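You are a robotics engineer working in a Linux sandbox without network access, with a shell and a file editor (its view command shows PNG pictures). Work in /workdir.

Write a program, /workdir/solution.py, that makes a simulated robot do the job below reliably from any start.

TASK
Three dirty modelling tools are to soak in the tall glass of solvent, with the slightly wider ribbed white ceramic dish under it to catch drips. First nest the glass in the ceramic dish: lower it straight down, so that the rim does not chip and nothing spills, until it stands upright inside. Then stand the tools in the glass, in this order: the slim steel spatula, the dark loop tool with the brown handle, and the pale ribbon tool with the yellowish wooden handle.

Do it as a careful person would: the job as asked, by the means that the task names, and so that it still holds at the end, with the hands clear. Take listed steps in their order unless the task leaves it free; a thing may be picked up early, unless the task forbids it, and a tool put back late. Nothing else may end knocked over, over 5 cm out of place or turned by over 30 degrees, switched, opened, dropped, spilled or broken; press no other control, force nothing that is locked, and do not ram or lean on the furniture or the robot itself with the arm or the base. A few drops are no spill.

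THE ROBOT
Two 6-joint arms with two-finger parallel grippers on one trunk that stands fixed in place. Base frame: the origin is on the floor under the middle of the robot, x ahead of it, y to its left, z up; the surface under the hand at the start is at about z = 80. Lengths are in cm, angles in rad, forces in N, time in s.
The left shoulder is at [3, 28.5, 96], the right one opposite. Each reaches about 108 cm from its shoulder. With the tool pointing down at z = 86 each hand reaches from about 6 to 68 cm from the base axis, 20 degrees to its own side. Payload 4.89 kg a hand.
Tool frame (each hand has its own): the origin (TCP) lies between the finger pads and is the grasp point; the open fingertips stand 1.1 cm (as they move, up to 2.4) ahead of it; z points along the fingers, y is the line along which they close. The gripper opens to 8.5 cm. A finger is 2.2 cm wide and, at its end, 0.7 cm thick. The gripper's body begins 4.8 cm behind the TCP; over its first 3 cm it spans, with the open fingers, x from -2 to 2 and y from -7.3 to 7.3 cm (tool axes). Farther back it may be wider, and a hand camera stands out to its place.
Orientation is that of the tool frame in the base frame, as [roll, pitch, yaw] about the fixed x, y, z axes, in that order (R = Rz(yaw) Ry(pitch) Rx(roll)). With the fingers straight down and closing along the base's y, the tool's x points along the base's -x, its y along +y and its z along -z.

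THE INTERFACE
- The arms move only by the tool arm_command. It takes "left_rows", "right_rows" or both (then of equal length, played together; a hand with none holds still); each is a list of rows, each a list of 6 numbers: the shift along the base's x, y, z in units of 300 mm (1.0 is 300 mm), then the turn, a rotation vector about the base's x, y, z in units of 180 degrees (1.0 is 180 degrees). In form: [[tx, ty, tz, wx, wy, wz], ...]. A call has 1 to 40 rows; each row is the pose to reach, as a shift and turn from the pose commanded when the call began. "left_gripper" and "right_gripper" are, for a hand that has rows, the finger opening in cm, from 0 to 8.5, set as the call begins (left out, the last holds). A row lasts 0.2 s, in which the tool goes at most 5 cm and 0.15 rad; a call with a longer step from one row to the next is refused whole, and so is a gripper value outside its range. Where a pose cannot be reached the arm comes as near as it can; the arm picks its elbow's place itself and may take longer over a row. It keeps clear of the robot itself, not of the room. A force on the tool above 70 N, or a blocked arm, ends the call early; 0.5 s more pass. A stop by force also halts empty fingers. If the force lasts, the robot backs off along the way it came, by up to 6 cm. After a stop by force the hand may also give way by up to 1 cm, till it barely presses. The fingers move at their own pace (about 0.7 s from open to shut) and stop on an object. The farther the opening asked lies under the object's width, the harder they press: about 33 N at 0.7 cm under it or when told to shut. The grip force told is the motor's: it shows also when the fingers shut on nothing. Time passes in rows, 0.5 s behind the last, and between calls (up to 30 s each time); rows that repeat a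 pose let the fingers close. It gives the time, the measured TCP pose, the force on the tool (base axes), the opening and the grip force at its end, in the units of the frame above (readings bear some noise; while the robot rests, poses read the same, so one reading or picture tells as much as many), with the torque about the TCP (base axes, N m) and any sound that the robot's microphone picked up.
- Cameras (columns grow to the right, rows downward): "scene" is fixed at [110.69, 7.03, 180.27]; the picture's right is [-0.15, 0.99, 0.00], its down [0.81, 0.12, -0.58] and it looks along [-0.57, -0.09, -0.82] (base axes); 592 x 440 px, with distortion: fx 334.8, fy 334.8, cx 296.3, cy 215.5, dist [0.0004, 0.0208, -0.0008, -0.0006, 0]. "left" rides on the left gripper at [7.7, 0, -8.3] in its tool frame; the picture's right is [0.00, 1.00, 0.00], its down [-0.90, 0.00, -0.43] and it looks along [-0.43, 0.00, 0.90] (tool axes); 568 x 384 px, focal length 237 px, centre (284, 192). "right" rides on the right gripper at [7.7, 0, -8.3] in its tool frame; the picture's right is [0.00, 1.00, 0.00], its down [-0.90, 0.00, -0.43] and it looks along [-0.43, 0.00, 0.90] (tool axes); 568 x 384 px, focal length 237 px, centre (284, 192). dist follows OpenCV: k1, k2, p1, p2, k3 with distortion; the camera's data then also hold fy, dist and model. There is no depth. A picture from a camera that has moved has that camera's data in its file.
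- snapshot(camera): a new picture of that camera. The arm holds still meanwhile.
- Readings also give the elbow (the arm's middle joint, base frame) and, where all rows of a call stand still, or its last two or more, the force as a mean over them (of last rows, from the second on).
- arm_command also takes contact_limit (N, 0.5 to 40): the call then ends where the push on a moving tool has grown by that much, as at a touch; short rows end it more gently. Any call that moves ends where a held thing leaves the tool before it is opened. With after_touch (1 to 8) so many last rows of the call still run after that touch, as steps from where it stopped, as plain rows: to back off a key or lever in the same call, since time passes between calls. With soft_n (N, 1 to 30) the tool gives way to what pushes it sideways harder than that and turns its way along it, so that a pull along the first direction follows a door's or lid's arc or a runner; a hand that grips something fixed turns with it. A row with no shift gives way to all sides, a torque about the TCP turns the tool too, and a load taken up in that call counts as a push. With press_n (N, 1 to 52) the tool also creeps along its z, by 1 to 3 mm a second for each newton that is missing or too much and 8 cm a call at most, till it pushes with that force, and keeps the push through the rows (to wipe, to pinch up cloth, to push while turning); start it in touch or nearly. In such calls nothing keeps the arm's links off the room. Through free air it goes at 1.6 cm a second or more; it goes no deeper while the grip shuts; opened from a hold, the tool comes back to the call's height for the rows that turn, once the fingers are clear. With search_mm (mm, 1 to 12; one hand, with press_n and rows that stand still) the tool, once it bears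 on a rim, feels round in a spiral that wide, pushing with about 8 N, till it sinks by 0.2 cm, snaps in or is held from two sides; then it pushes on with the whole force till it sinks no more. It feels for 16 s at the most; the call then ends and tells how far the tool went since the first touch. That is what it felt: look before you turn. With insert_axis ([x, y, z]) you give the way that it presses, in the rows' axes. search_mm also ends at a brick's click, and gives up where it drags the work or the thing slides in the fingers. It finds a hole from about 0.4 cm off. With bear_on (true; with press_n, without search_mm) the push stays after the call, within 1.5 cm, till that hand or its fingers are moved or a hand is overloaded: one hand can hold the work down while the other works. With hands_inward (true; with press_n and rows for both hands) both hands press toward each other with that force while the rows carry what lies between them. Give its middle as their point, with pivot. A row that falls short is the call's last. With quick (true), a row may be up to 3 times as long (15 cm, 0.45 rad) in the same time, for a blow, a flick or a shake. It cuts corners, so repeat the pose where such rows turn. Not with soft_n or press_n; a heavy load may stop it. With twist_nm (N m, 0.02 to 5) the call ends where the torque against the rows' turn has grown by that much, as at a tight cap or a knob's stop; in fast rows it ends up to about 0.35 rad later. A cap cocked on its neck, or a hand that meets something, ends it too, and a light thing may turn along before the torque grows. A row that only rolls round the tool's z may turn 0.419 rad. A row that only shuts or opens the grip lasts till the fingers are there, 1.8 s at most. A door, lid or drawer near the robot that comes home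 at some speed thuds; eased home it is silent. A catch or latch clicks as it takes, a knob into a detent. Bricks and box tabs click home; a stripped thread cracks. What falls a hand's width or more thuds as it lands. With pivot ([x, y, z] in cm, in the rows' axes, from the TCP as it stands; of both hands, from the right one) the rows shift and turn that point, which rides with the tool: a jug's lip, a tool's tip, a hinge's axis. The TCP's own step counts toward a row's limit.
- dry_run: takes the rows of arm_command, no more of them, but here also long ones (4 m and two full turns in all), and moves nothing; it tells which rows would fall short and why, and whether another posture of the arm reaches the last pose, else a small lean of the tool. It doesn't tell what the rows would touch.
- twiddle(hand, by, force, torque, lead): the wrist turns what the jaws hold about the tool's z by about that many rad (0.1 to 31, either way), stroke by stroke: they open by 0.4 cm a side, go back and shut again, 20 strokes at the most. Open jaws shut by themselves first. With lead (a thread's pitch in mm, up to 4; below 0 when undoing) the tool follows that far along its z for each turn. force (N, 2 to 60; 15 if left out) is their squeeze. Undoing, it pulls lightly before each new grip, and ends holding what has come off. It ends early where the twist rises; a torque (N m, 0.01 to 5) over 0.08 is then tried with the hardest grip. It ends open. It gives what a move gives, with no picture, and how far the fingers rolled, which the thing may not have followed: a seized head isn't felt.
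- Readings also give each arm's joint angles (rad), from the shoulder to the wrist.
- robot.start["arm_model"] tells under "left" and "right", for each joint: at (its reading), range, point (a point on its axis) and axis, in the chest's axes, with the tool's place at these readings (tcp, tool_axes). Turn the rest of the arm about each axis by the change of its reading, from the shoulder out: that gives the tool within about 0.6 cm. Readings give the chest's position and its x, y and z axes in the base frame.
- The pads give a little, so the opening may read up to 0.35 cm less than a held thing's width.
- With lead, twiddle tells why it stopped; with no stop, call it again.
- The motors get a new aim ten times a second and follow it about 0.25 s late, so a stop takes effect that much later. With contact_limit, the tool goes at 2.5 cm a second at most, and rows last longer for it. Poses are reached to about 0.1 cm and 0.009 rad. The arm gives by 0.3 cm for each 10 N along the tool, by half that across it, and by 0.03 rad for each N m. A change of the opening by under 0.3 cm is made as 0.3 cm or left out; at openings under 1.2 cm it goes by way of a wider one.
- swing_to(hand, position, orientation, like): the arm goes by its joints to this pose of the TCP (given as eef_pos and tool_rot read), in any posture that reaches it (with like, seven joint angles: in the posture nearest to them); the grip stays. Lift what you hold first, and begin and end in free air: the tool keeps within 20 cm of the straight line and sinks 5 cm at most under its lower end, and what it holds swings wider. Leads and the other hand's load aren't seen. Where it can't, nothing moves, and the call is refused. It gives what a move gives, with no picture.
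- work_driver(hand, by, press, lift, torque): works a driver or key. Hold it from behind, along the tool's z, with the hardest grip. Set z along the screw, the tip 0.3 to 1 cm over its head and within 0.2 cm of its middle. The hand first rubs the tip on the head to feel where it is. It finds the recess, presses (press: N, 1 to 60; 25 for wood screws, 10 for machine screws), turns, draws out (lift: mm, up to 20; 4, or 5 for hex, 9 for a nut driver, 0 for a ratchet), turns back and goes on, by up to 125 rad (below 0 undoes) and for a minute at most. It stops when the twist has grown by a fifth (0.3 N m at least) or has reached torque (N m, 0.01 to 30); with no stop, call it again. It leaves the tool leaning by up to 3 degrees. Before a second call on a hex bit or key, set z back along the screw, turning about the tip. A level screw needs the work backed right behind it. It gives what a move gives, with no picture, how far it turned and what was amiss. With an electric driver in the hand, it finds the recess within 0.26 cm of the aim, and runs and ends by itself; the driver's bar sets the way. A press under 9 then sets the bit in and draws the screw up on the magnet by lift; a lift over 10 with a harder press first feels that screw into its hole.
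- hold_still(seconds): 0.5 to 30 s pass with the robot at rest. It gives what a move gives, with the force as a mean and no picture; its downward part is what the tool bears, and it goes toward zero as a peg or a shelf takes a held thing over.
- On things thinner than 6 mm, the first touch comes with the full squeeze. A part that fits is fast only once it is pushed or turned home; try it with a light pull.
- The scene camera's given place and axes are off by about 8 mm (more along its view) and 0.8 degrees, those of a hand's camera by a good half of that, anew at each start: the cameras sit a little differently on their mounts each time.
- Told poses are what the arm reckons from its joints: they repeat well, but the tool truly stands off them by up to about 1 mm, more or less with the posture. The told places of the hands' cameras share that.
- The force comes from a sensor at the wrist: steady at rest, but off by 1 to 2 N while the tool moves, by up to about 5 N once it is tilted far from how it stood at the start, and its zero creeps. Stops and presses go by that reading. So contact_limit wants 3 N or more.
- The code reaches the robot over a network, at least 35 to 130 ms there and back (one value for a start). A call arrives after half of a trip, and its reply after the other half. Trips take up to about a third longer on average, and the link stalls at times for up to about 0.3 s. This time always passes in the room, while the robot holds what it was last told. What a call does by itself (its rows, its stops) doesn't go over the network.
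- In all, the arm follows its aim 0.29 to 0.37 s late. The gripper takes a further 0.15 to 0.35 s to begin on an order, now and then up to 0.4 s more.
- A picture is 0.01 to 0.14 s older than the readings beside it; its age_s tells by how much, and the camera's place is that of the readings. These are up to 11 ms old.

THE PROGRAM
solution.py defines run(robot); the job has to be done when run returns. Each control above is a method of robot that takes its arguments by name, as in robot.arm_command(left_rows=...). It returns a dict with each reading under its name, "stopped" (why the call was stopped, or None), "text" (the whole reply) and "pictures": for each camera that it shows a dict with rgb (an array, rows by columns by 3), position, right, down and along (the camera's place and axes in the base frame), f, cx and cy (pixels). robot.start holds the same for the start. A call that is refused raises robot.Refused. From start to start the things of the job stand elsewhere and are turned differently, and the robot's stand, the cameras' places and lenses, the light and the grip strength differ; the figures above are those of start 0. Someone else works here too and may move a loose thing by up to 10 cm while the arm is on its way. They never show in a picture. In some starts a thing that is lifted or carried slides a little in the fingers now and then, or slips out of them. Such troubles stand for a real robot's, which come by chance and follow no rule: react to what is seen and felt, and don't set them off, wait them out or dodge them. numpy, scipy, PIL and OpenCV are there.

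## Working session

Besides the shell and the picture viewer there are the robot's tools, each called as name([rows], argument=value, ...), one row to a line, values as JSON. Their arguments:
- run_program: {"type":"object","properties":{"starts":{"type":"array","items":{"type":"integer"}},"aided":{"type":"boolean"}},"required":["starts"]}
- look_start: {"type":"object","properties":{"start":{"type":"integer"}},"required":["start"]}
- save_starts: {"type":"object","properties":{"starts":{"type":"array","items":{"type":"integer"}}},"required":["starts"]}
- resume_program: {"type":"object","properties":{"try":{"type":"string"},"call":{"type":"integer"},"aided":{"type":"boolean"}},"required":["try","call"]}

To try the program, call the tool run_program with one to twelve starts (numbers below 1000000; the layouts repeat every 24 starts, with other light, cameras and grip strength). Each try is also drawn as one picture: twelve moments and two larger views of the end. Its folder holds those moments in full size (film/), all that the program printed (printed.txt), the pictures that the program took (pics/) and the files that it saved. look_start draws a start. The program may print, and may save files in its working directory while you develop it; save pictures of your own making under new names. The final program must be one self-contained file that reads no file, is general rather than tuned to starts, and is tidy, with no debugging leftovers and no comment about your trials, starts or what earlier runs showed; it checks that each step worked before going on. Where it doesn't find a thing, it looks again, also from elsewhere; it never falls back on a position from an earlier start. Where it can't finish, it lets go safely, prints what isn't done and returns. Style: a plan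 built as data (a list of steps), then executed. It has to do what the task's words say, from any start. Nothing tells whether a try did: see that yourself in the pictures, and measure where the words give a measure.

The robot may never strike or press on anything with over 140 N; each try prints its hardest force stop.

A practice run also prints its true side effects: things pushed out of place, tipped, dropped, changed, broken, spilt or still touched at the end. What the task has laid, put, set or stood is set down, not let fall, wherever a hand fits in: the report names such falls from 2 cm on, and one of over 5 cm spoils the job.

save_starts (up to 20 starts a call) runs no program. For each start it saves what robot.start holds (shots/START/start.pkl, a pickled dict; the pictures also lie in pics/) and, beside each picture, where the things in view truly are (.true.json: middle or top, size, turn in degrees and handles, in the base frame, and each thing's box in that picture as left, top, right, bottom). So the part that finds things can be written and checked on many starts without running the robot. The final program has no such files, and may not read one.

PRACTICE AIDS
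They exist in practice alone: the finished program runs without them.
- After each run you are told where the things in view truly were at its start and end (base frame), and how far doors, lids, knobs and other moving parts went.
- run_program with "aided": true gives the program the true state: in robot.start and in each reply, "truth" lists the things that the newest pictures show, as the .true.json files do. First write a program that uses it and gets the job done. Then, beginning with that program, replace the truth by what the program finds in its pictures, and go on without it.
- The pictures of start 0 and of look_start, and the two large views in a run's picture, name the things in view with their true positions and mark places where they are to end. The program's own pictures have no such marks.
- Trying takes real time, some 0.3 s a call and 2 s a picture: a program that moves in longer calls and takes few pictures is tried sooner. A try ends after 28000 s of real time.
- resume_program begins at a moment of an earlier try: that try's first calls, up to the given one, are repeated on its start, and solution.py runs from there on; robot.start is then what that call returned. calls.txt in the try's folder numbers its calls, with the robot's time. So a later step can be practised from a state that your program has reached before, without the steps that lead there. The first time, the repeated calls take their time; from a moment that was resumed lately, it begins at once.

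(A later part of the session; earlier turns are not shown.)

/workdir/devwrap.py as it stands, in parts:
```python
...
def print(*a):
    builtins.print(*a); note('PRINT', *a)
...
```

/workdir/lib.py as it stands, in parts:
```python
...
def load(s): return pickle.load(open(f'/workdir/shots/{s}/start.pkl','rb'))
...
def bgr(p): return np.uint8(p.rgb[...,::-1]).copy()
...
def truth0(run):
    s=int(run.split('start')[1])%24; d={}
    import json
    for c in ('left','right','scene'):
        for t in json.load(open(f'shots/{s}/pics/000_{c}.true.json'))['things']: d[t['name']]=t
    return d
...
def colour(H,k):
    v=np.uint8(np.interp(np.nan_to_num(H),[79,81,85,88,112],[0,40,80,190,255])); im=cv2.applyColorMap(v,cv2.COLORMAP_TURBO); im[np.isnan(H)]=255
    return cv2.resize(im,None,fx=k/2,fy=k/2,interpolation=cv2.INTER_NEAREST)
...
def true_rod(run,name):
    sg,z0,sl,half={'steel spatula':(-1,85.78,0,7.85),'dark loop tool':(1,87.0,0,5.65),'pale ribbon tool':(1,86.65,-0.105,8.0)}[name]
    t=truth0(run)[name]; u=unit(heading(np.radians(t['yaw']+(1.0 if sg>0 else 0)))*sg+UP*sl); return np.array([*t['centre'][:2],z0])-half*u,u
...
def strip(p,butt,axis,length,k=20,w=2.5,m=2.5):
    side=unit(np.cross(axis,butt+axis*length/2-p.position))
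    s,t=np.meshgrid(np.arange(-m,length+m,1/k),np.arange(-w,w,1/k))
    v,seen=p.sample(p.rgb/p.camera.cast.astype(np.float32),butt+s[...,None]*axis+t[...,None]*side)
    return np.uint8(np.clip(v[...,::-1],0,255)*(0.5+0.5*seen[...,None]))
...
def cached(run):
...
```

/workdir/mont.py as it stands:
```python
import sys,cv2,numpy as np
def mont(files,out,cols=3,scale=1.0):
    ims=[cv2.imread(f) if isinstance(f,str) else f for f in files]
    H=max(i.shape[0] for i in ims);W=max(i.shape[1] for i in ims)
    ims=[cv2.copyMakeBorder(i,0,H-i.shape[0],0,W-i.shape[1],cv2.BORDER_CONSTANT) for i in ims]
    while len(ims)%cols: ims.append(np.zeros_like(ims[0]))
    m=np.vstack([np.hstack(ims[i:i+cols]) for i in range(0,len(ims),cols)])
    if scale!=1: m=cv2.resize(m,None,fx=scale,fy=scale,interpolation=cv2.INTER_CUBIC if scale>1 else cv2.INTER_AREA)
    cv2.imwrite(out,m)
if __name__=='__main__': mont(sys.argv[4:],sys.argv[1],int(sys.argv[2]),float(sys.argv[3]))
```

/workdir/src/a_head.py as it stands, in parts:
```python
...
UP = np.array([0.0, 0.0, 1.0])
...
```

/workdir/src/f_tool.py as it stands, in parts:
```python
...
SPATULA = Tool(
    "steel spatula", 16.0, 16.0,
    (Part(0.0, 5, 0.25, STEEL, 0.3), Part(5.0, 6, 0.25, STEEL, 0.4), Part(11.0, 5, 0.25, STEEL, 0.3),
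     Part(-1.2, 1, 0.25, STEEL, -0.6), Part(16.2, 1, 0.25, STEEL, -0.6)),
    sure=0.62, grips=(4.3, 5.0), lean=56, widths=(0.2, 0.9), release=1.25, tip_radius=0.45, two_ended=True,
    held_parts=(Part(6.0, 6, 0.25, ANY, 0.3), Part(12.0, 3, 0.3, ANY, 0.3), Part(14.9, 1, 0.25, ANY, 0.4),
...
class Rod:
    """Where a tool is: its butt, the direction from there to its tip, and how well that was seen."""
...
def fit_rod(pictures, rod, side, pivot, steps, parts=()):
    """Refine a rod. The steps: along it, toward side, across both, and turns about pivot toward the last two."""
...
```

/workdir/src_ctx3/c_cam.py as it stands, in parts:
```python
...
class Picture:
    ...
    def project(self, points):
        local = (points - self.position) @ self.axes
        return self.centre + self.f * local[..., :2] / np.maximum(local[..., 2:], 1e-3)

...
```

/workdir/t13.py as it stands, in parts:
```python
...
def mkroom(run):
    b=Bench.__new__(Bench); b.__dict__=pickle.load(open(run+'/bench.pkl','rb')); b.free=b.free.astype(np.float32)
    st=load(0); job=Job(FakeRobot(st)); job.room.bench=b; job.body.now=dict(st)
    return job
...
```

```bash
cd /workdir && grep -v "fit_rod\|grip  ->\|feel\|sight\|fit_rim\|  pic " runs/016_start19/log.txt | awk '$1>290' | cut -c1-240 | head -70
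```

```text
  319  487    standing_in  -> (Rod(steel  butt [ 20.01 -16.18  97.87] tip [ 21.97 -17.02  82.01] 0.79)) 
  319  487   stands ['steel spatula'] -> True TRUE [21.3, -16.6, 90.1] yaw 169.0 tilt 80 z [82.2, 98.0]
  346  546    examine  -> Rod(dark l butt [90.41 14.81 87.1 ] tip [94.55  4.51 86.79] 0.84) ('guess', 'Rod(dark l butt [92.75  7.98 87.17] tip [89.42 18.55 86.57] 0.79)', 'TRUE [92.4, 9.8, 86.8] yaw -69.0 tilt 5 z [86.3, 87.4]')
  346  548    plan_insertion  -> Ins(az 15 tilt 11 least 1.09) 
  346  549    plan_insertion  -> Ins(az 165 tilt 15 least 1.00) 
  346  549   plan_grasp  -> Grasp(left 1.4 lean 66 twist 0)Rod(dark l butt [90.41 14.81 87.1 ] tip [94.55  4.51 86.79] 0.84) 
  382  587   pick_up  -> Rod(dark l butt [-1.16  0.    0.84] tip [ 3.11  0.   11.08] 0.70) 
  384  592    plan_insertion  -> Ins(az 15 tilt 12 least 1.19) 
  395  609   lay_down  -> None 
  395  609 PRINT Trying to stand the dark loop tool in the glass: found no free place on the table for the dark loop tool.
  420  652    examine  -> Rod(dark l butt [90.43 14.92 86.84] tip [94.53  4.6  86.8 ] 0.84) ('guess', 'Rod(dark l butt [90.54 14.45 87.13] tip [94.89  4.25 86.65] 0.70)', 'TRUE [92.5, 9.8, 86.8] yaw -67.0 tilt 5 z [86.3, 87.4]')
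  420  653    plan_insertion  -> Ins(az 15 tilt 13 least 1.17) 
  420  654    plan_insertion  -> Ins(az -179 tilt 16 least 1.04) 
  420  655   plan_grasp  -> Grasp(left 1.4 lean 66 twist 0)Rod(dark l butt [90.43 14.92 86.84] tip [94.53  4.6  86.8 ] 0.84) 
  453  695   pick_up  -> Rod(dark l butt [-1.35 -0.    0.97] tip [ 3.08  0.   11.15] 0.62) 
  455  700    plan_insertion  -> Ins(az 15 tilt 12 least 1.13) 
  455  700    plan_laying  -> ([34.95 -8.12 82.04], [..]) 
  481  740       MOVED dark loop tool [32.3, -3.5, 84.4] 120.0 3 [83.9, 84.9]
  481  741    plan_insertion  -> Ins(az 0 tilt 12 least 1.10) 
  491  757   carry_tool  -> None 
  491  758       MOVED dark loop tool [22.6, -17.1, 107.1] -4.0 80 [101.5, 112.7]
  491  759    in_fingers  -> Rod(dark l butt [-1.27  0.07  1.16] tip [ 3.16 -0.14 11.33] 0.59) 
  491  760    plan_insertion  -> Ins(az 29 tilt 14 least 1.03) 
  507  781       MOVED dark loop tool [22.8, -17.4, 89.3] 20.0 81 [83.7, 94.9]
  514  790   insert  -> None 
  530  807       MOVED dark loop tool [22.0, -17.4, 87.6] 9.0 76 [82.0, 93.2]
  545  824    standing_in  -> (Rod(dark l butt [ 20.58 -17.83  93.27] tip [ 22.38 -16.36  82.41] 0.61), Rod(steel  butt [ 20.12 -16.26  97.92] tip [ 22.49 -16.52  82.1 ] 0.75)) 
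  545  824   stands ['dark loop tool'] -> True TRUE [22.0, -17.4, 87.6] yaw 9.0 tilt 76 z [82.0, 93.2]
  590  900    examine  -> Rod(pale r butt [87.54  6.53 88.16] tip [99.16 -4.01 85.59] 0.59) ('guess', 'Rod(pale r butt [87.66  6.84 87.47] tip [98.85 -4.36 86.02] 0.54)', 'TRUE [93.6, 1.0, 86.4] yaw -43.0 tilt 15 z [85.0, 87.8]')
  590  902    plan_insertion  -> Ins(az 29 tilt 9 least -0.99) 
  590  904    plan_insertion  -> Ins(az -178 tilt 11 least -1.50) 
  590  905   plan_grasp  -> Grasp(left 2.0 lean 53 twist 0)Rod(pale r butt [87.54  6.53 88.16] tip [99.16 -4.01 85.59] 0.59) 
  634  951   pick_up  -> Rod(pale r butt [-0.92  0.   -0.16] tip [ 6.37  0.   13.97] 0.67) 
  636  957    plan_insertion  -> Ins(az 11 tilt 24 least -1.05) 
  636  957    plan_laying  -> ([ 38.69 -11.61  81.38], [..]) 
  651 1009       MOVED pale ribbon tool [36.2, -19.1, 85.6] -107.0 89 [81.9, 89.4]
  651 1009       MOVED clay strip [46.4, -25.4, 84.4] None None None
  651 1009       MOVED clay dog model [42.9, -23.4, 94.6] -81.0 18 [78.8, 110.4]
  651 1009       MOVED purple clay shaper [59.1, -23.6, 80.4] -24.0 26 [79.8, 80.9]
  651 1009       MOVED clay twist [63.5, -22.4, 86.0] None None None
  651 1009       MOVED clay nugget [68.1, -22.6, 86.0] None None None
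  651 1009       MOVED long-nosed pliers [62.0, 13.4, 87.1] -114.0 0 [86.5, 87.6]
  651 1009       MOVED pliers arm [65.1, 14.7, 87.1] None None None
  651 1009       MOVED bamboo board [72.0, 8.9, 86.0] -62.0 0 [85.5, 86.6]
  651 1011    plan_insertion  -> Ins(az 42 tilt 34 least -0.08) 
  657 1024 STOP call 221 left stopped in row 6 (left hand): the held thing left the tool; the commanded pose is now the measured one [ 38.59 -13.49  88.65] 0.0 None
  657 1024 PRINT Trying to stand the pale ribbon tool in the glass: stopped in row 6 (left hand): the held thing left the tool; the commanded pose is now the measured one.
  673 1074       MOVED pale ribbon tool [36.8, -2.4, 80.4] -3.0 4 [79.9, 80.9]
  673 1074       MOVED clay strip [49.8, -9.0, 85.6] None None None
  673 1074       MOVED clay dog model [45.5, -5.5, 95.5] -113.0 38 [77.7, 113.4]
  673 1074       MOVED clay twist [63.2, -22.0, 86.0] None None None
  673 1074       MOVED clay nugget [67.7, -22.2, 86.0] None None None
  673 1074       MOVED bamboo board [72.3, 9.1, 86.0] -63.0 0 [85.5, 86.6]
  673 1074       MOVED long-nosed pliers [62.3, 13.8, 87.1] -115.0 0 [86.5, 87.6]
  677 1087    examine  -> Rod(pale r butt [ 39.13 -13.17  80.35] tip [ 29.02 -25.44  80.35] 0.00) ('guess', 'Rod(pale r butt [ 39.13 -13.17  80.35] tip [ 29.02 -25.44  80.35] 0.67)', 'TRUE [36.8, -2.4, 80.4] yaw -3.0 tilt 4 z [79.9, 80.9]')
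  682 1095       MOVED clay dog model [37.0, -4.7, 85.1] 56.0 99 [75.8, 94.4]
  682 1095       MOVED clay strip [47.0, -4.0, 80.5] None None None
  682 1095       MOVED clay twist [63.0, -21.7, 86.0] None None None
  682 1095       MOVED long-nosed pliers [62.5, 14.1, 87.1] -116.0 0 [86.5, 87.6]
  682 1095       MOVED pliers arm [65.7, 15.3, 87.1] None None None
  682 1095       MOVED bamboo board [72.5, 9.3, 86.0] -64.0 0 [85.5, 86.6]
  719 1157       MOVED clay strip [46.2, -4.4, 80.5] None None None
  719 1157       MOVED clay dog model [35.3, -6.9, 85.1] 62.0 99 [75.8, 94.4]
  724 1168       MOVED tall glass [20.4, -20.7, 88.3] -176.0 0 [80.8, 95.8]
  724 1168       MOVED spirit dish [20.3, -20.8, 82.3] -92.0 0 [80.0, 84.6]
  724 1168       MOVED steel spatula [18.7, -20.0, 90.1] 163.0 80 [82.2, 98.0]
  724 1168       MOVED dark loop tool [19.4, -20.8, 87.5] -3.0 77 [81.9, 93.2]
  724 1168       MOVED pale ribbon tool [32.2, -5.1, 80.4] -4.0 14 [79.8, 81.0]
  724 1168       MOVED clay strip [41.6, -7.6, 80.7] None None None
  724 1168       MOVED clay dog model [29.4, -16.2, 86.2] 60.0 117 [73.7, 98.7]
```

View /workdir/runs/016_start19/film.png

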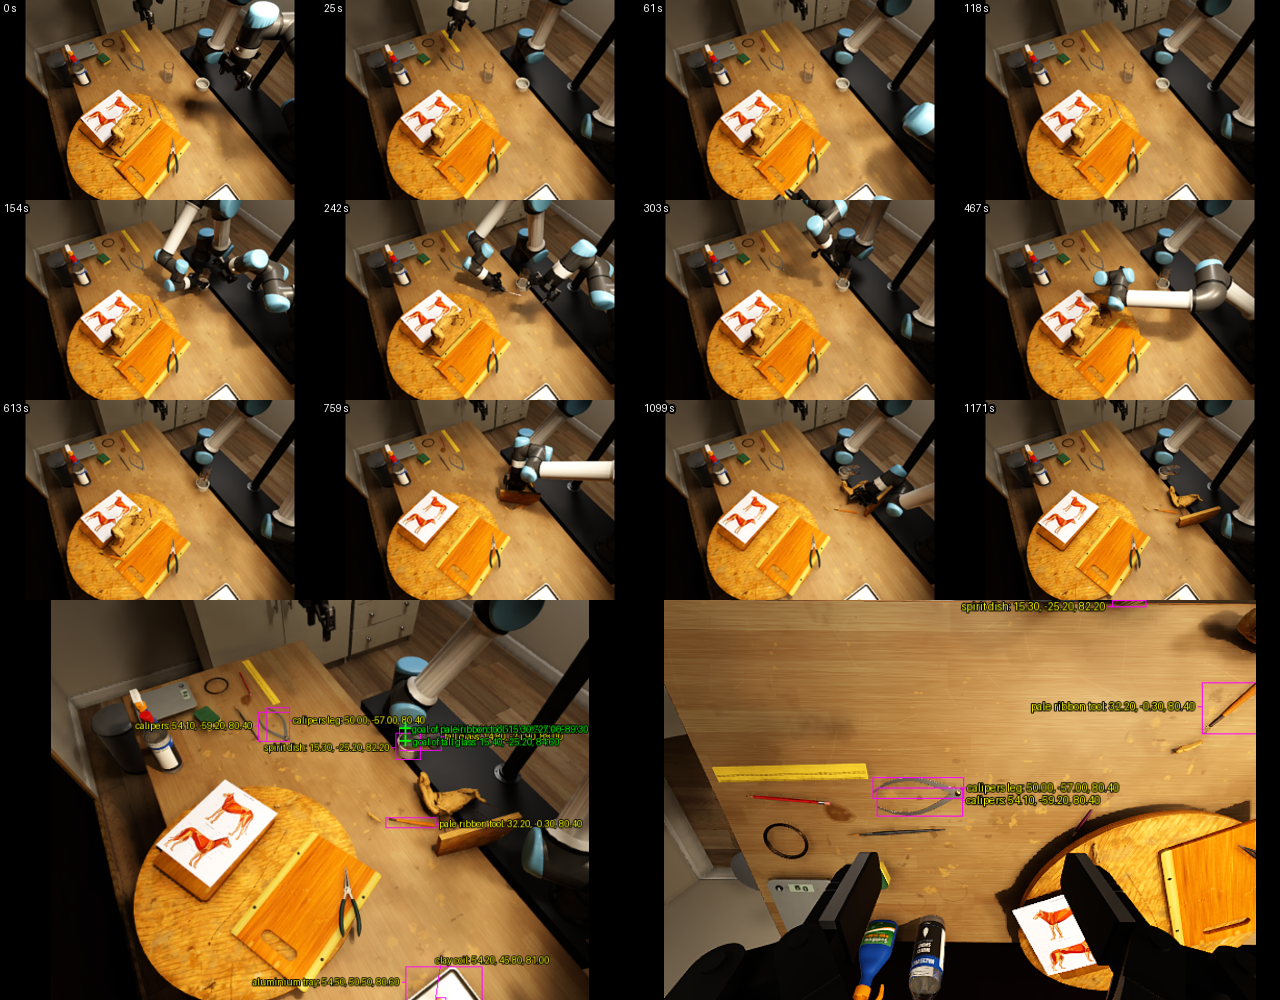

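```bash
cd /workdir && awk '$1>=207 && $1<=222' runs/016_start19/calls.txt | cut -c1-200; head -3 runs/016_start19/calls.txt | cut -c1-200; python3 - <<'EOF'
import json
for c in ('scene',):
    for t in json.load(open(f'/workdir/shots/19/pics/000_{c}.true.json'))['things']:
        if 'dog' in t['name']: print(t)
EOF
cat > t22.py <<'EOF'
from t13 import *
import sys
ims=[]
for run in sys.argv[1:]:
    job=mkroom(run); b=job.room.bench
    solid=b.free<0.1; H=b.LOW[2]+b.CELL*(solid.shape[2]-np.argmax(solid[...,::-1],axis=2))
    dy=truth0(run)['steel spatula']['centre'][1]+13.8; j=int((-35+dy+75)*2)
    im=colour(H[90:200,j:j+110],6)
    side=np.uint8(255*~solid[90:200,j:j+110].any(axis=1).T[::-1]); side2=np.uint8(255*~solid[90:200,j:j+110].any(axis=0).T[::-1])
    ims.append(np.vstack([im]+[cv2.cvtColor(cv2.resize(s,None,fx=3,fy=3,interpolation=cv2.INTER_NEAREST),cv2.COLOR_GRAY2BGR) for s in (side,side2)]))
cv2.imwrite('v/a.png',np.hstack(ims))
EOF
python3 t22.py runs/016_start19 runs/016_start14 runs/015_start0 runs/016_start4
```

```text
207 589.8 s snapshot
208 613.3 s arm_command
209 619.0 s arm_command
210 621.7 s arm_command
211 621.8 s snapshot
212 625.3 s arm_command
213 625.4 s snapshot
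214 626.9 s arm_command
215 631.2 s arm_command
216 633.9 s arm_command
217 635.9 s arm_command
218 647.3 s arm_command
219 651.4 s arm_command
220 651.5 s snapshot
221 656.9 s arm_command
222 663.2 s arm_command
1 3.3 s arm_command
2 8.4 s arm_command
3 8.4 s snapshot
```

View /workdir/v/a.png

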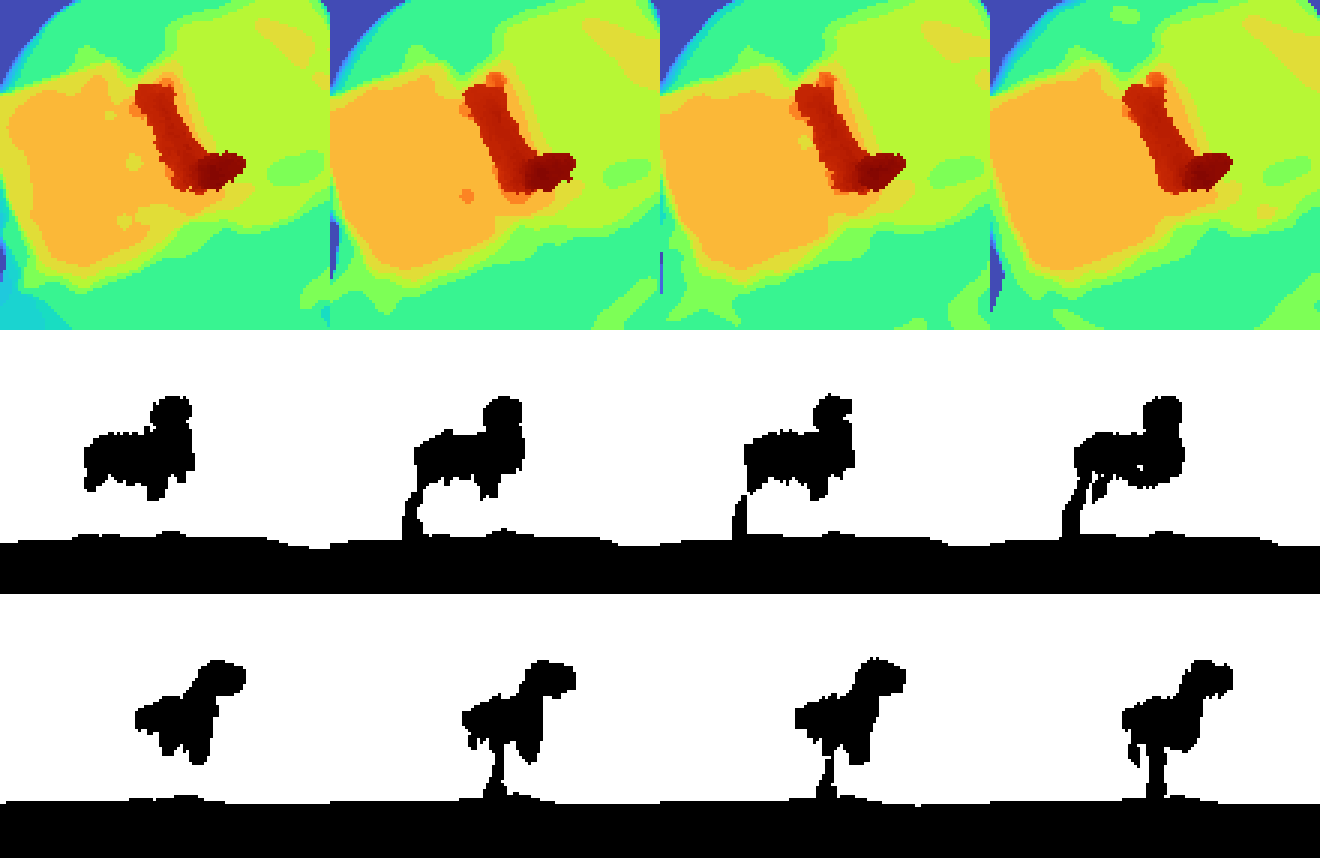

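```bash
cd /workdir && cat > t23.py <<'EOF'
from lib import *
P,b=cached('runs/016_start19')
c=np.array([79,-4.3,96.]); ims=[]
solid=np.argwhere(b.free<0.1)*b.CELL+b.LOW+.25; solid=solid[solid[:,2]>90]
for i in (0,2,4,6,18,20,23,26):
    p=P[i]; im=bgr(p); uv=p.project(c)
    im=cv2.getRectSubPix(im,(200,200),tuple(map(float,uv))); ims.append(cv2.resize(np.uint8(255*(im/255)**.7),None,fx=1.7,fy=1.7,interpolation=cv2.INTER_CUBIC))
cv2.imwrite('v/a.png',np.vstack([np.hstack(ims[:4]),np.hstack(ims[4:])]))
EOF
python3 t23.py; python3 - <<'EOF'
import json,glob
for f in glob.glob('/workdir/shots/0/pics/*.true.json'):
    for t in json.load(open(f))['things']:
        if 'dog' in t['name']: print(t)
EOF
```

```text
{'name': 'clay dog model', 'centre': [79.6, -4.3, 97.8], 'size': [12.7, 24.1, 24.6], 'yaw': -67.0, 'tilt': 0, 'foot_top_z': [85.5, 110.1], 'box': [241, 257, 299, 359]}
{'name': 'clay dog model', 'centre': [79.6, -4.3, 97.8], 'size': [12.7, 24.1, 24.6], 'yaw': -67.0, 'tilt': 0, 'foot_top_z': [85.5, 110.1], 'box': [328, 203, 406, 368]}
{'name': 'clay dog model', 'centre': [79.6, -4.3, 97.8], 'size': [12.7, 24.1, 24.6], 'yaw': -67.0, 'tilt': 0, 'foot_top_z': [85.5, 110.1], 'box': [80, 201, 223, 384]}
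```

View /workdir/v/a.png

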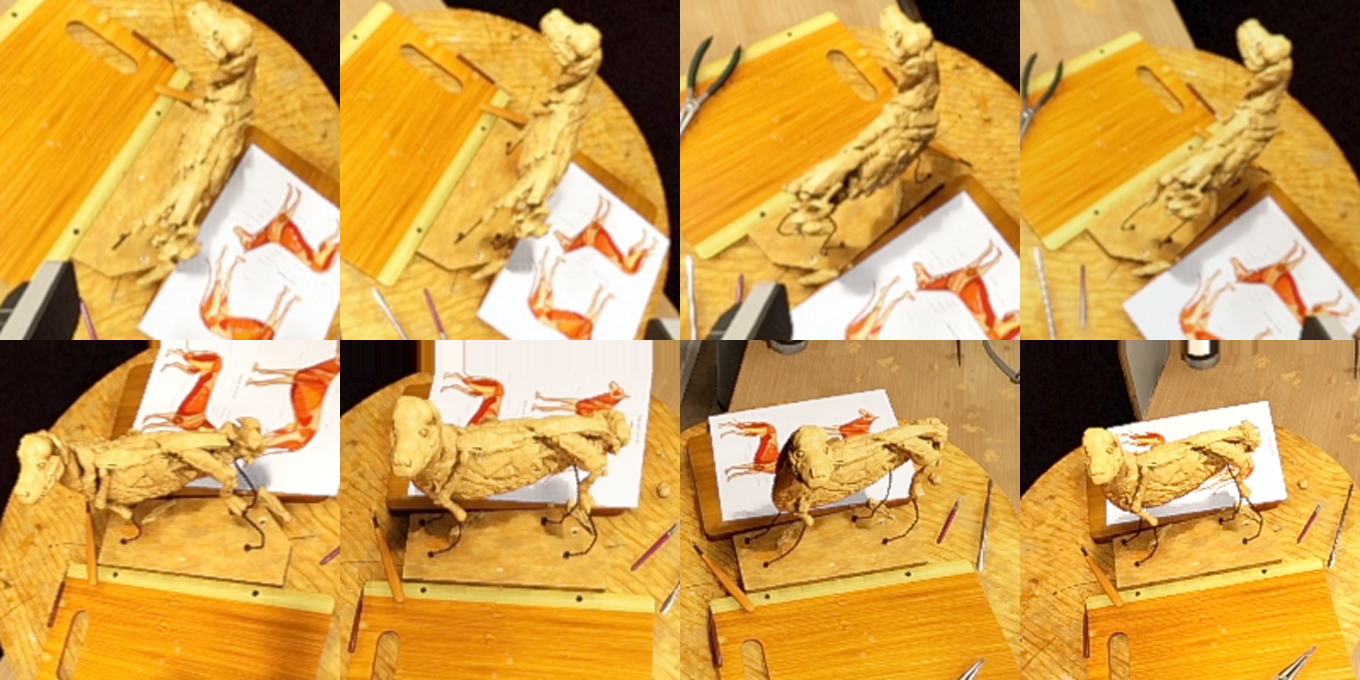

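```bash
cd /workdir && grep -v "fit_rod\|grip  ->\|sight\|fit_rim\|examine" runs/016_start4/log.txt | awk '$1>180 && $1<420' | cut -c1-220 | head -50; echo; grep -v "fit_rim\|  pic " runs/016_start11/log.txt | cut -c1-200 | head -24
```

```text
  181  291     pic 42 call 97 left look_into_glass [ 17.91   2.19 107.6 ]
  205  338    plan_insertion  -> Ins(az -29 tilt 16 least -0.83) 
  205  339    plan_insertion  -> Ins(az -59 tilt 16 least -0.84) 
  205  339   plan_grasp  -> Grasp(left 4.3 lean 53 twist 0)Rod(steel  butt [60.19  9.37 86.05] tip [58.84 -6.57 85.98] 0.64) 
  230  360     pic 46 call 107 left pick_up [60.43 11.91 94.11]
  233  363    feel  -> False (array([ 0.03, -0.04,  0.01]), [-0.7, -0.4, 0.1], 2.74)
  233  364     pic 47 call 109 left pick_up [59.88  7.15 90.72]
  235  365    feel  -> False (array([-0.03,  0.04, -0.04]), [-0.7, 0.0, 0.6], 2.74)
  238  369    feel  -> True (array([ 0.01, -0.01,  0.94]), [-0.7, -0.2, 1.1], 2.74)
  241  375   pick_up  -> Rod(steel  butt [-3.29 -0.   -1.33] tip [ 6.35  0.   11.44] 0.73) 
  243  378 STOP call 113 left stopped in row 7 (left hand): the held thing left the tool; the commanded pose is now the measured one [59.88  6.28 91.86] 0.0 None
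  243  378 PRINT Trying to stand the steel spatula in the glass: stopped in row 7 (left hand): the held thing left the tool; the commanded pose is now the measured one.
  259  395       MOVED steel spatula [59.5, 1.6, 85.8] -94.0 0 [85.5, 86.1]
  271  419    plan_insertion  -> Ins(az -89 tilt 17 least -0.81) 
  271  420    plan_insertion  -> Ins(az -60 tilt 17 least -0.82) 
  271  421   plan_grasp  -> Grasp(left 4.3 lean 53 twist 0)Rod(steel  butt [59.98  9.67 85.92] tip [58.96 -6.3  85.8 ] 0.67) 
  290  435     pic 51 call 125 left pick_up [60.16 12.23 93.89]
  293  438    feel  -> False (array([-0.03, -0.03,  0.06]), [-0.6, 0.1, 0.5], 2.74)
  293  438     pic 52 call 127 left pick_up [59.72  7.43 90.63]
  295  440    feel  -> False (array([ 0.02,  0.03, -0.02]), [0.0, -0.1, 0.5], 2.74)
  298  443    feel  -> True (array([0.04, 0.04, 1.09]), [-0.5, -0.3, 0.9], 2.74)
  301  448   pick_up  -> Rod(steel  butt [-3.36  0.   -1.22] tip [ 6.19  0.   11.62] 0.75) 
  303  451    plan_insertion  -> Ins(az 45 tilt 29 least -0.21) 
  303  451    plan_laying  -> ([38.55  6.55 82.22], [..]) 
  325  482    plan_laying  -> ([38.55  6.55 82.22], [..]) 
  332  493    feel  -> True (array([ 0.02, -0.03,  2.34]), [-1.8, -1.4, 0.6], 0.52)
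  337  496   lay_down  -> None 
  337  496 PRINT Trying to stand the steel spatula in the glass: the arm fell short of its aim.
  350  508       MOVED steel spatula [35.0, 3.0, 80.3] -135.0 0 [80.0, 80.6]
  359  527    plan_insertion  -> Ins(az 135 tilt 17 least -0.79) 
  359  528    plan_insertion  -> Ins(az -59 tilt 17 least -0.89) 
  359  528   plan_grasp  -> Grasp(left 4.3 lean 53 twist 0)Rod(steel  butt [40.52  8.72 80.76] tip [29.32 -2.7  80.41] 0.44) 
  374  541     pic 56 call 151 left pick_up [42.3  10.57 88.71]
  378  544    feel  -> False (array([ 0.  , -0.02, -0.05]), [-2.1, -1.1, 0.1], 2.74)
  378  545     pic 57 call 153 left pick_up [38.79  6.93 85.29]
  380  546    feel  -> False (array([-0.04, -0.03,  0.04]), [-2.1, -0.9, 0.0], 2.74)
  383  549    feel  -> True (array([ 0.04, -0.03,  0.79]), [-1.9, -1.1, 0.2], 2.77)
  386  552   pick_up  -> Rod(steel  butt [-3.1   0.   -1.47] tip [ 6.25  0.   11.52] 0.43) 
  388  555    plan_insertion  -> Ins(az 29 tilt 28 least -0.20) 
  388  555    plan_laying  -> ([38.53  6.53 81.91], [..]) 
  407  582    plan_laying  -> ([38.53  6.53 81.91], [..]) 
  414  594    feel  -> True (array([ 0.04, -0.01,  2.31]), [-2.0, -1.0, 2.3], 0.55)
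  419  598   lay_down  -> None 
  419  598 PRINT Trying to stand the steel spatula in the glass: the arm fell short of its aim.

  108  204    sight ['dish'] -> True (array([ 44.21, -10.03,  84.6 ]), 'TRUE [44.3, -10.1, 82.3] yaw -74.0 tilt 0 z [80.0, 84.6]')
  111  209    sight ['glass'] -> True (array([26.84, -8.8 , 94.9 ]), 'TRUE [26.8, -8.7, 87.5] yaw 108.0 tilt 0 z [80.0, 95.0]')
  111  210   plan_glass  -> GP(right 7.0 az -105 -105) 
  129  229    sight ['glass'] -> True (array([26.67, -8.73, 94.9 ]), 'TRUE [26.8, -8.7, 87.5] yaw 108.0 tilt 0 z [80.0, 95.0]')
  131  231    feel  -> False (array([ 0.07,  0.01, -0.06]), [2.7, -1.2, 2.1], 8.51)
  131  232    sight ['glass'] -> True (array([26.68, -8.74, 94.9 ]), 'TRUE [26.8, -8.7, 87.5] yaw 108.0 tilt 0 z [80.0, 95.0]')
  134  234    feel  -> False (array([ 0.02, -0.06, -0.05]), [2.4, -1.4, 2.1], 8.51)
  134  235    sight ['glass'] -> True (array([26.71, -8.71, 94.9 ]), 'TRUE [26.8, -8.7, 87.5] yaw 108.0 tilt 0 z [80.0, 95.0]')
  137  238    grip  -> 6.12 
  139  242   feel  -> True (array([0.01, 0.  , 0.46]), [2.7, -1.7, 2.5], 6.12)
  142  244   grip  -> 8.51 
  144  247 PRINT Trying to nest the glass in the dish: the left camera finds no clear view.
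  156  259    sight ['dish'] -> True (array([ 44.35, -10.02,  84.6 ]), 'TRUE [44.3, -10.1, 82.3] yaw -74.0 tilt 0 z [80.0, 84.6]')
  159  263    sight ['glass'] -> True (array([26.88, -8.75, 94.9 ]), 'TRUE [26.8, -8.7, 87.5] yaw 108.0 tilt 0 z [80.0, 95.0]')
  159  264   plan_glass  -> GP(right 7.0 az -105 -105) 
  178  283    sight ['glass'] -> True (array([26.65, -8.74, 94.9 ]), 'TRUE [26.8, -8.7, 87.5] yaw 108.0 tilt 0 z [80.0, 95.0]')
  180  285    feel  -> False (array([ 0.09,  0.03, -0.02]), [2.4, -0.9, 2.0], 8.51)
  180  285    sight ['glass'] -> True (array([26.65, -8.73, 94.9 ]), 'TRUE [26.8, -8.7, 87.5] yaw 108.0 tilt 0 z [80.0, 95.0]')
  183  288    feel  -> False (array([-0.05, -0.05, -0.02]), [2.6, -1.1, 2.1], 8.51)
  183  289    sight ['glass'] -> True (array([26.68, -8.73, 94.9 ]), 'TRUE [26.8, -8.7, 87.5] yaw 108.0 tilt 0 z [80.0, 95.0]')
  186  292    grip  -> 6.12 
  188  296   feel  -> True (array([0.01, 0.  , 0.48]), [2.7, -1.4, 2.2], 6.12)
  191  298   grip  -> 8.51 
  193  301 PRINT Trying to nest the glass in the dish: the left camera finds no clear view.
```

```bash
cd /workdir && for r in runs/015_start0 runs/015_start1 runs/016_start*; do echo $r; grep -B1 -A1 "pick_up  -> Rod(steel" $r/log.txt | grep -v "^--" | cut -c12-100 | tr '\n' ' ' | sed 's/  */ /g; s/grip ->/\ngrip/g'; echo; done; awk '$1>=128 && $1<=138' runs/016_start4/calls.txt | tr '\n' ';'
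cat > t24.py <<'EOF'
from lib import *
ims=[]
for run,ix,t in (('runs/015_start0',(46,47),None),('runs/016_start4',(46,47),None)):
    P,b=cached(run); a,u=true_rod(run,'steel spatula')
    T=fit_rod(P[43:48],Rod(SPATULA,a,u),np.cross(UP,u),4.,(.25,.15,.2,.025,.035)); print(T.butt,T.tip)
    for i in (43,45,*ix): ims.append(strip(P[i],T.butt,T.axis,16,k=60,w=1,m=1))
cv2.imwrite('v/a.png',np.vstack(ims))
EOF
python3 t24.py
```

```text
runs/015_start0
 
grip 0.48 pick_up -> Rod(steel butt [-3.33 0. -1.32] tip [ 6.35 0. 11.42] 0.81) STOP call 111 right stopped in row 7 (right hand): the held thing left the tool; the comm 
grip 0.53 pick_up -> Rod(steel butt [-3.41 0. -1.16] tip [ 6.27 0. 11.58] 0.81) plan_insertion -> Ins(az -89 tilt 29 least -0.21) 
runs/015_start1
 
grip 0.48 pick_up -> Rod(steel butt [-3.44 0. -1.18] tip [ 6.18 0. 11.61] 0.84) plan_laying -> ([37.5 -1.33 82.29], [..]) 
grip 0.55 pick_up -> Rod(steel butt [-3.54 0. -1.1 ] tip [ 6.12 0. 11.66] 0.40) plan_laying -> ([37.5 -1.32 82.41], [..]) 
grip 0.55 pick_up -> Rod(steel butt [-3.55 0. -1.13] tip [ 5.99 0. 11.71] 0.44) plan_laying -> ([40.49 1.69 82.42], [..]) 
grip 0.55 pick_up -> Rod(steel butt [-3.48 0. -1.18] tip [ 6.03 0. 11.68] 0.38) plan_laying -> ([40.49 1.69 82.35], [..]) 
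grip 0.55 pick_up -> Rod(steel butt [-3.54 0. -1.18] tip [ 5.96 0. 11.7 ] 0.40) plan_laying -> ([40.48 1.71 82.4 ], [..]) 
runs/016_start11

runs/016_start14
 
grip 0.48 pick_up -> Rod(steel butt [-3.52 0. -1.2 ] tip [ 6.09 0. 11.6 ] 0.78) plan_insertion -> Ins(az -44 tilt 29 least -0.13) 
runs/016_start19
 
grip 0.52 pick_up -> Rod(steel butt [-3.41 0. -1.24] tip [ 6.21 0. 11.54] 0.77) plan_insertion -> Ins(az 45 tilt 29 least -0.15) 
runs/016_start4
 
grip 0.48 pick_up -> Rod(steel butt [-3.29 -0. -1.33] tip [ 6.35 0. 11.44] 0.73) STOP call 113 left stopped in row 7 (left hand): the held thing left the tool; the comman 
grip 0.52 pick_up -> Rod(steel butt [-3.36 0. -1.22] tip [ 6.19 0. 11.62] 0.75) plan_insertion -> Ins(az 45 tilt 29 least -0.21) 
grip 0.55 pick_up -> Rod(steel butt [-3.1 0. -1.47] tip [ 6.25 0. 11.52] 0.43) plan_insertion -> Ins(az 29 tilt 28 least -0.20) 
grip 0.55 pick_up -> Rod(steel butt [-3.31 0. -1.3 ] tip [ 6.24 0. 11.54] 0.42) plan_insertion -> Ins(az 30 tilt 29 least -0.16) 
grip 0.52 pick_up -> Rod(steel butt [-3.22 0. -1.39] tip [ 6.21 0. 11.54] 0.43) STOP call 215 left stopped in row 7 (left hand): the held thing left the tool; the comman 
grip 0.52 pick_up -> Rod(steel butt [-3.26 0. -1.29] tip [ 6.2 0. 11.61] 0.43) plan_insertion -> Ins(az 45 tilt 28 least -0.23) 
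128 295.4 s arm_command;129 298.5 s arm_command;130 301.0 s arm_command;131 303.1 s arm_command;132 309.4 s arm_command;133 315.8 s arm_command;134 317.7 s arm_command;135 323.2 s arm_command;136 325.0 s arm_command;137 328.4 s arm_command;138 332.5 s arm_command;[ 58.78 -21.68  85.87] [60.07 -5.73 86.01]
[58.7  -6.48 86.  ] [60.15  9.45 86.  ]
```

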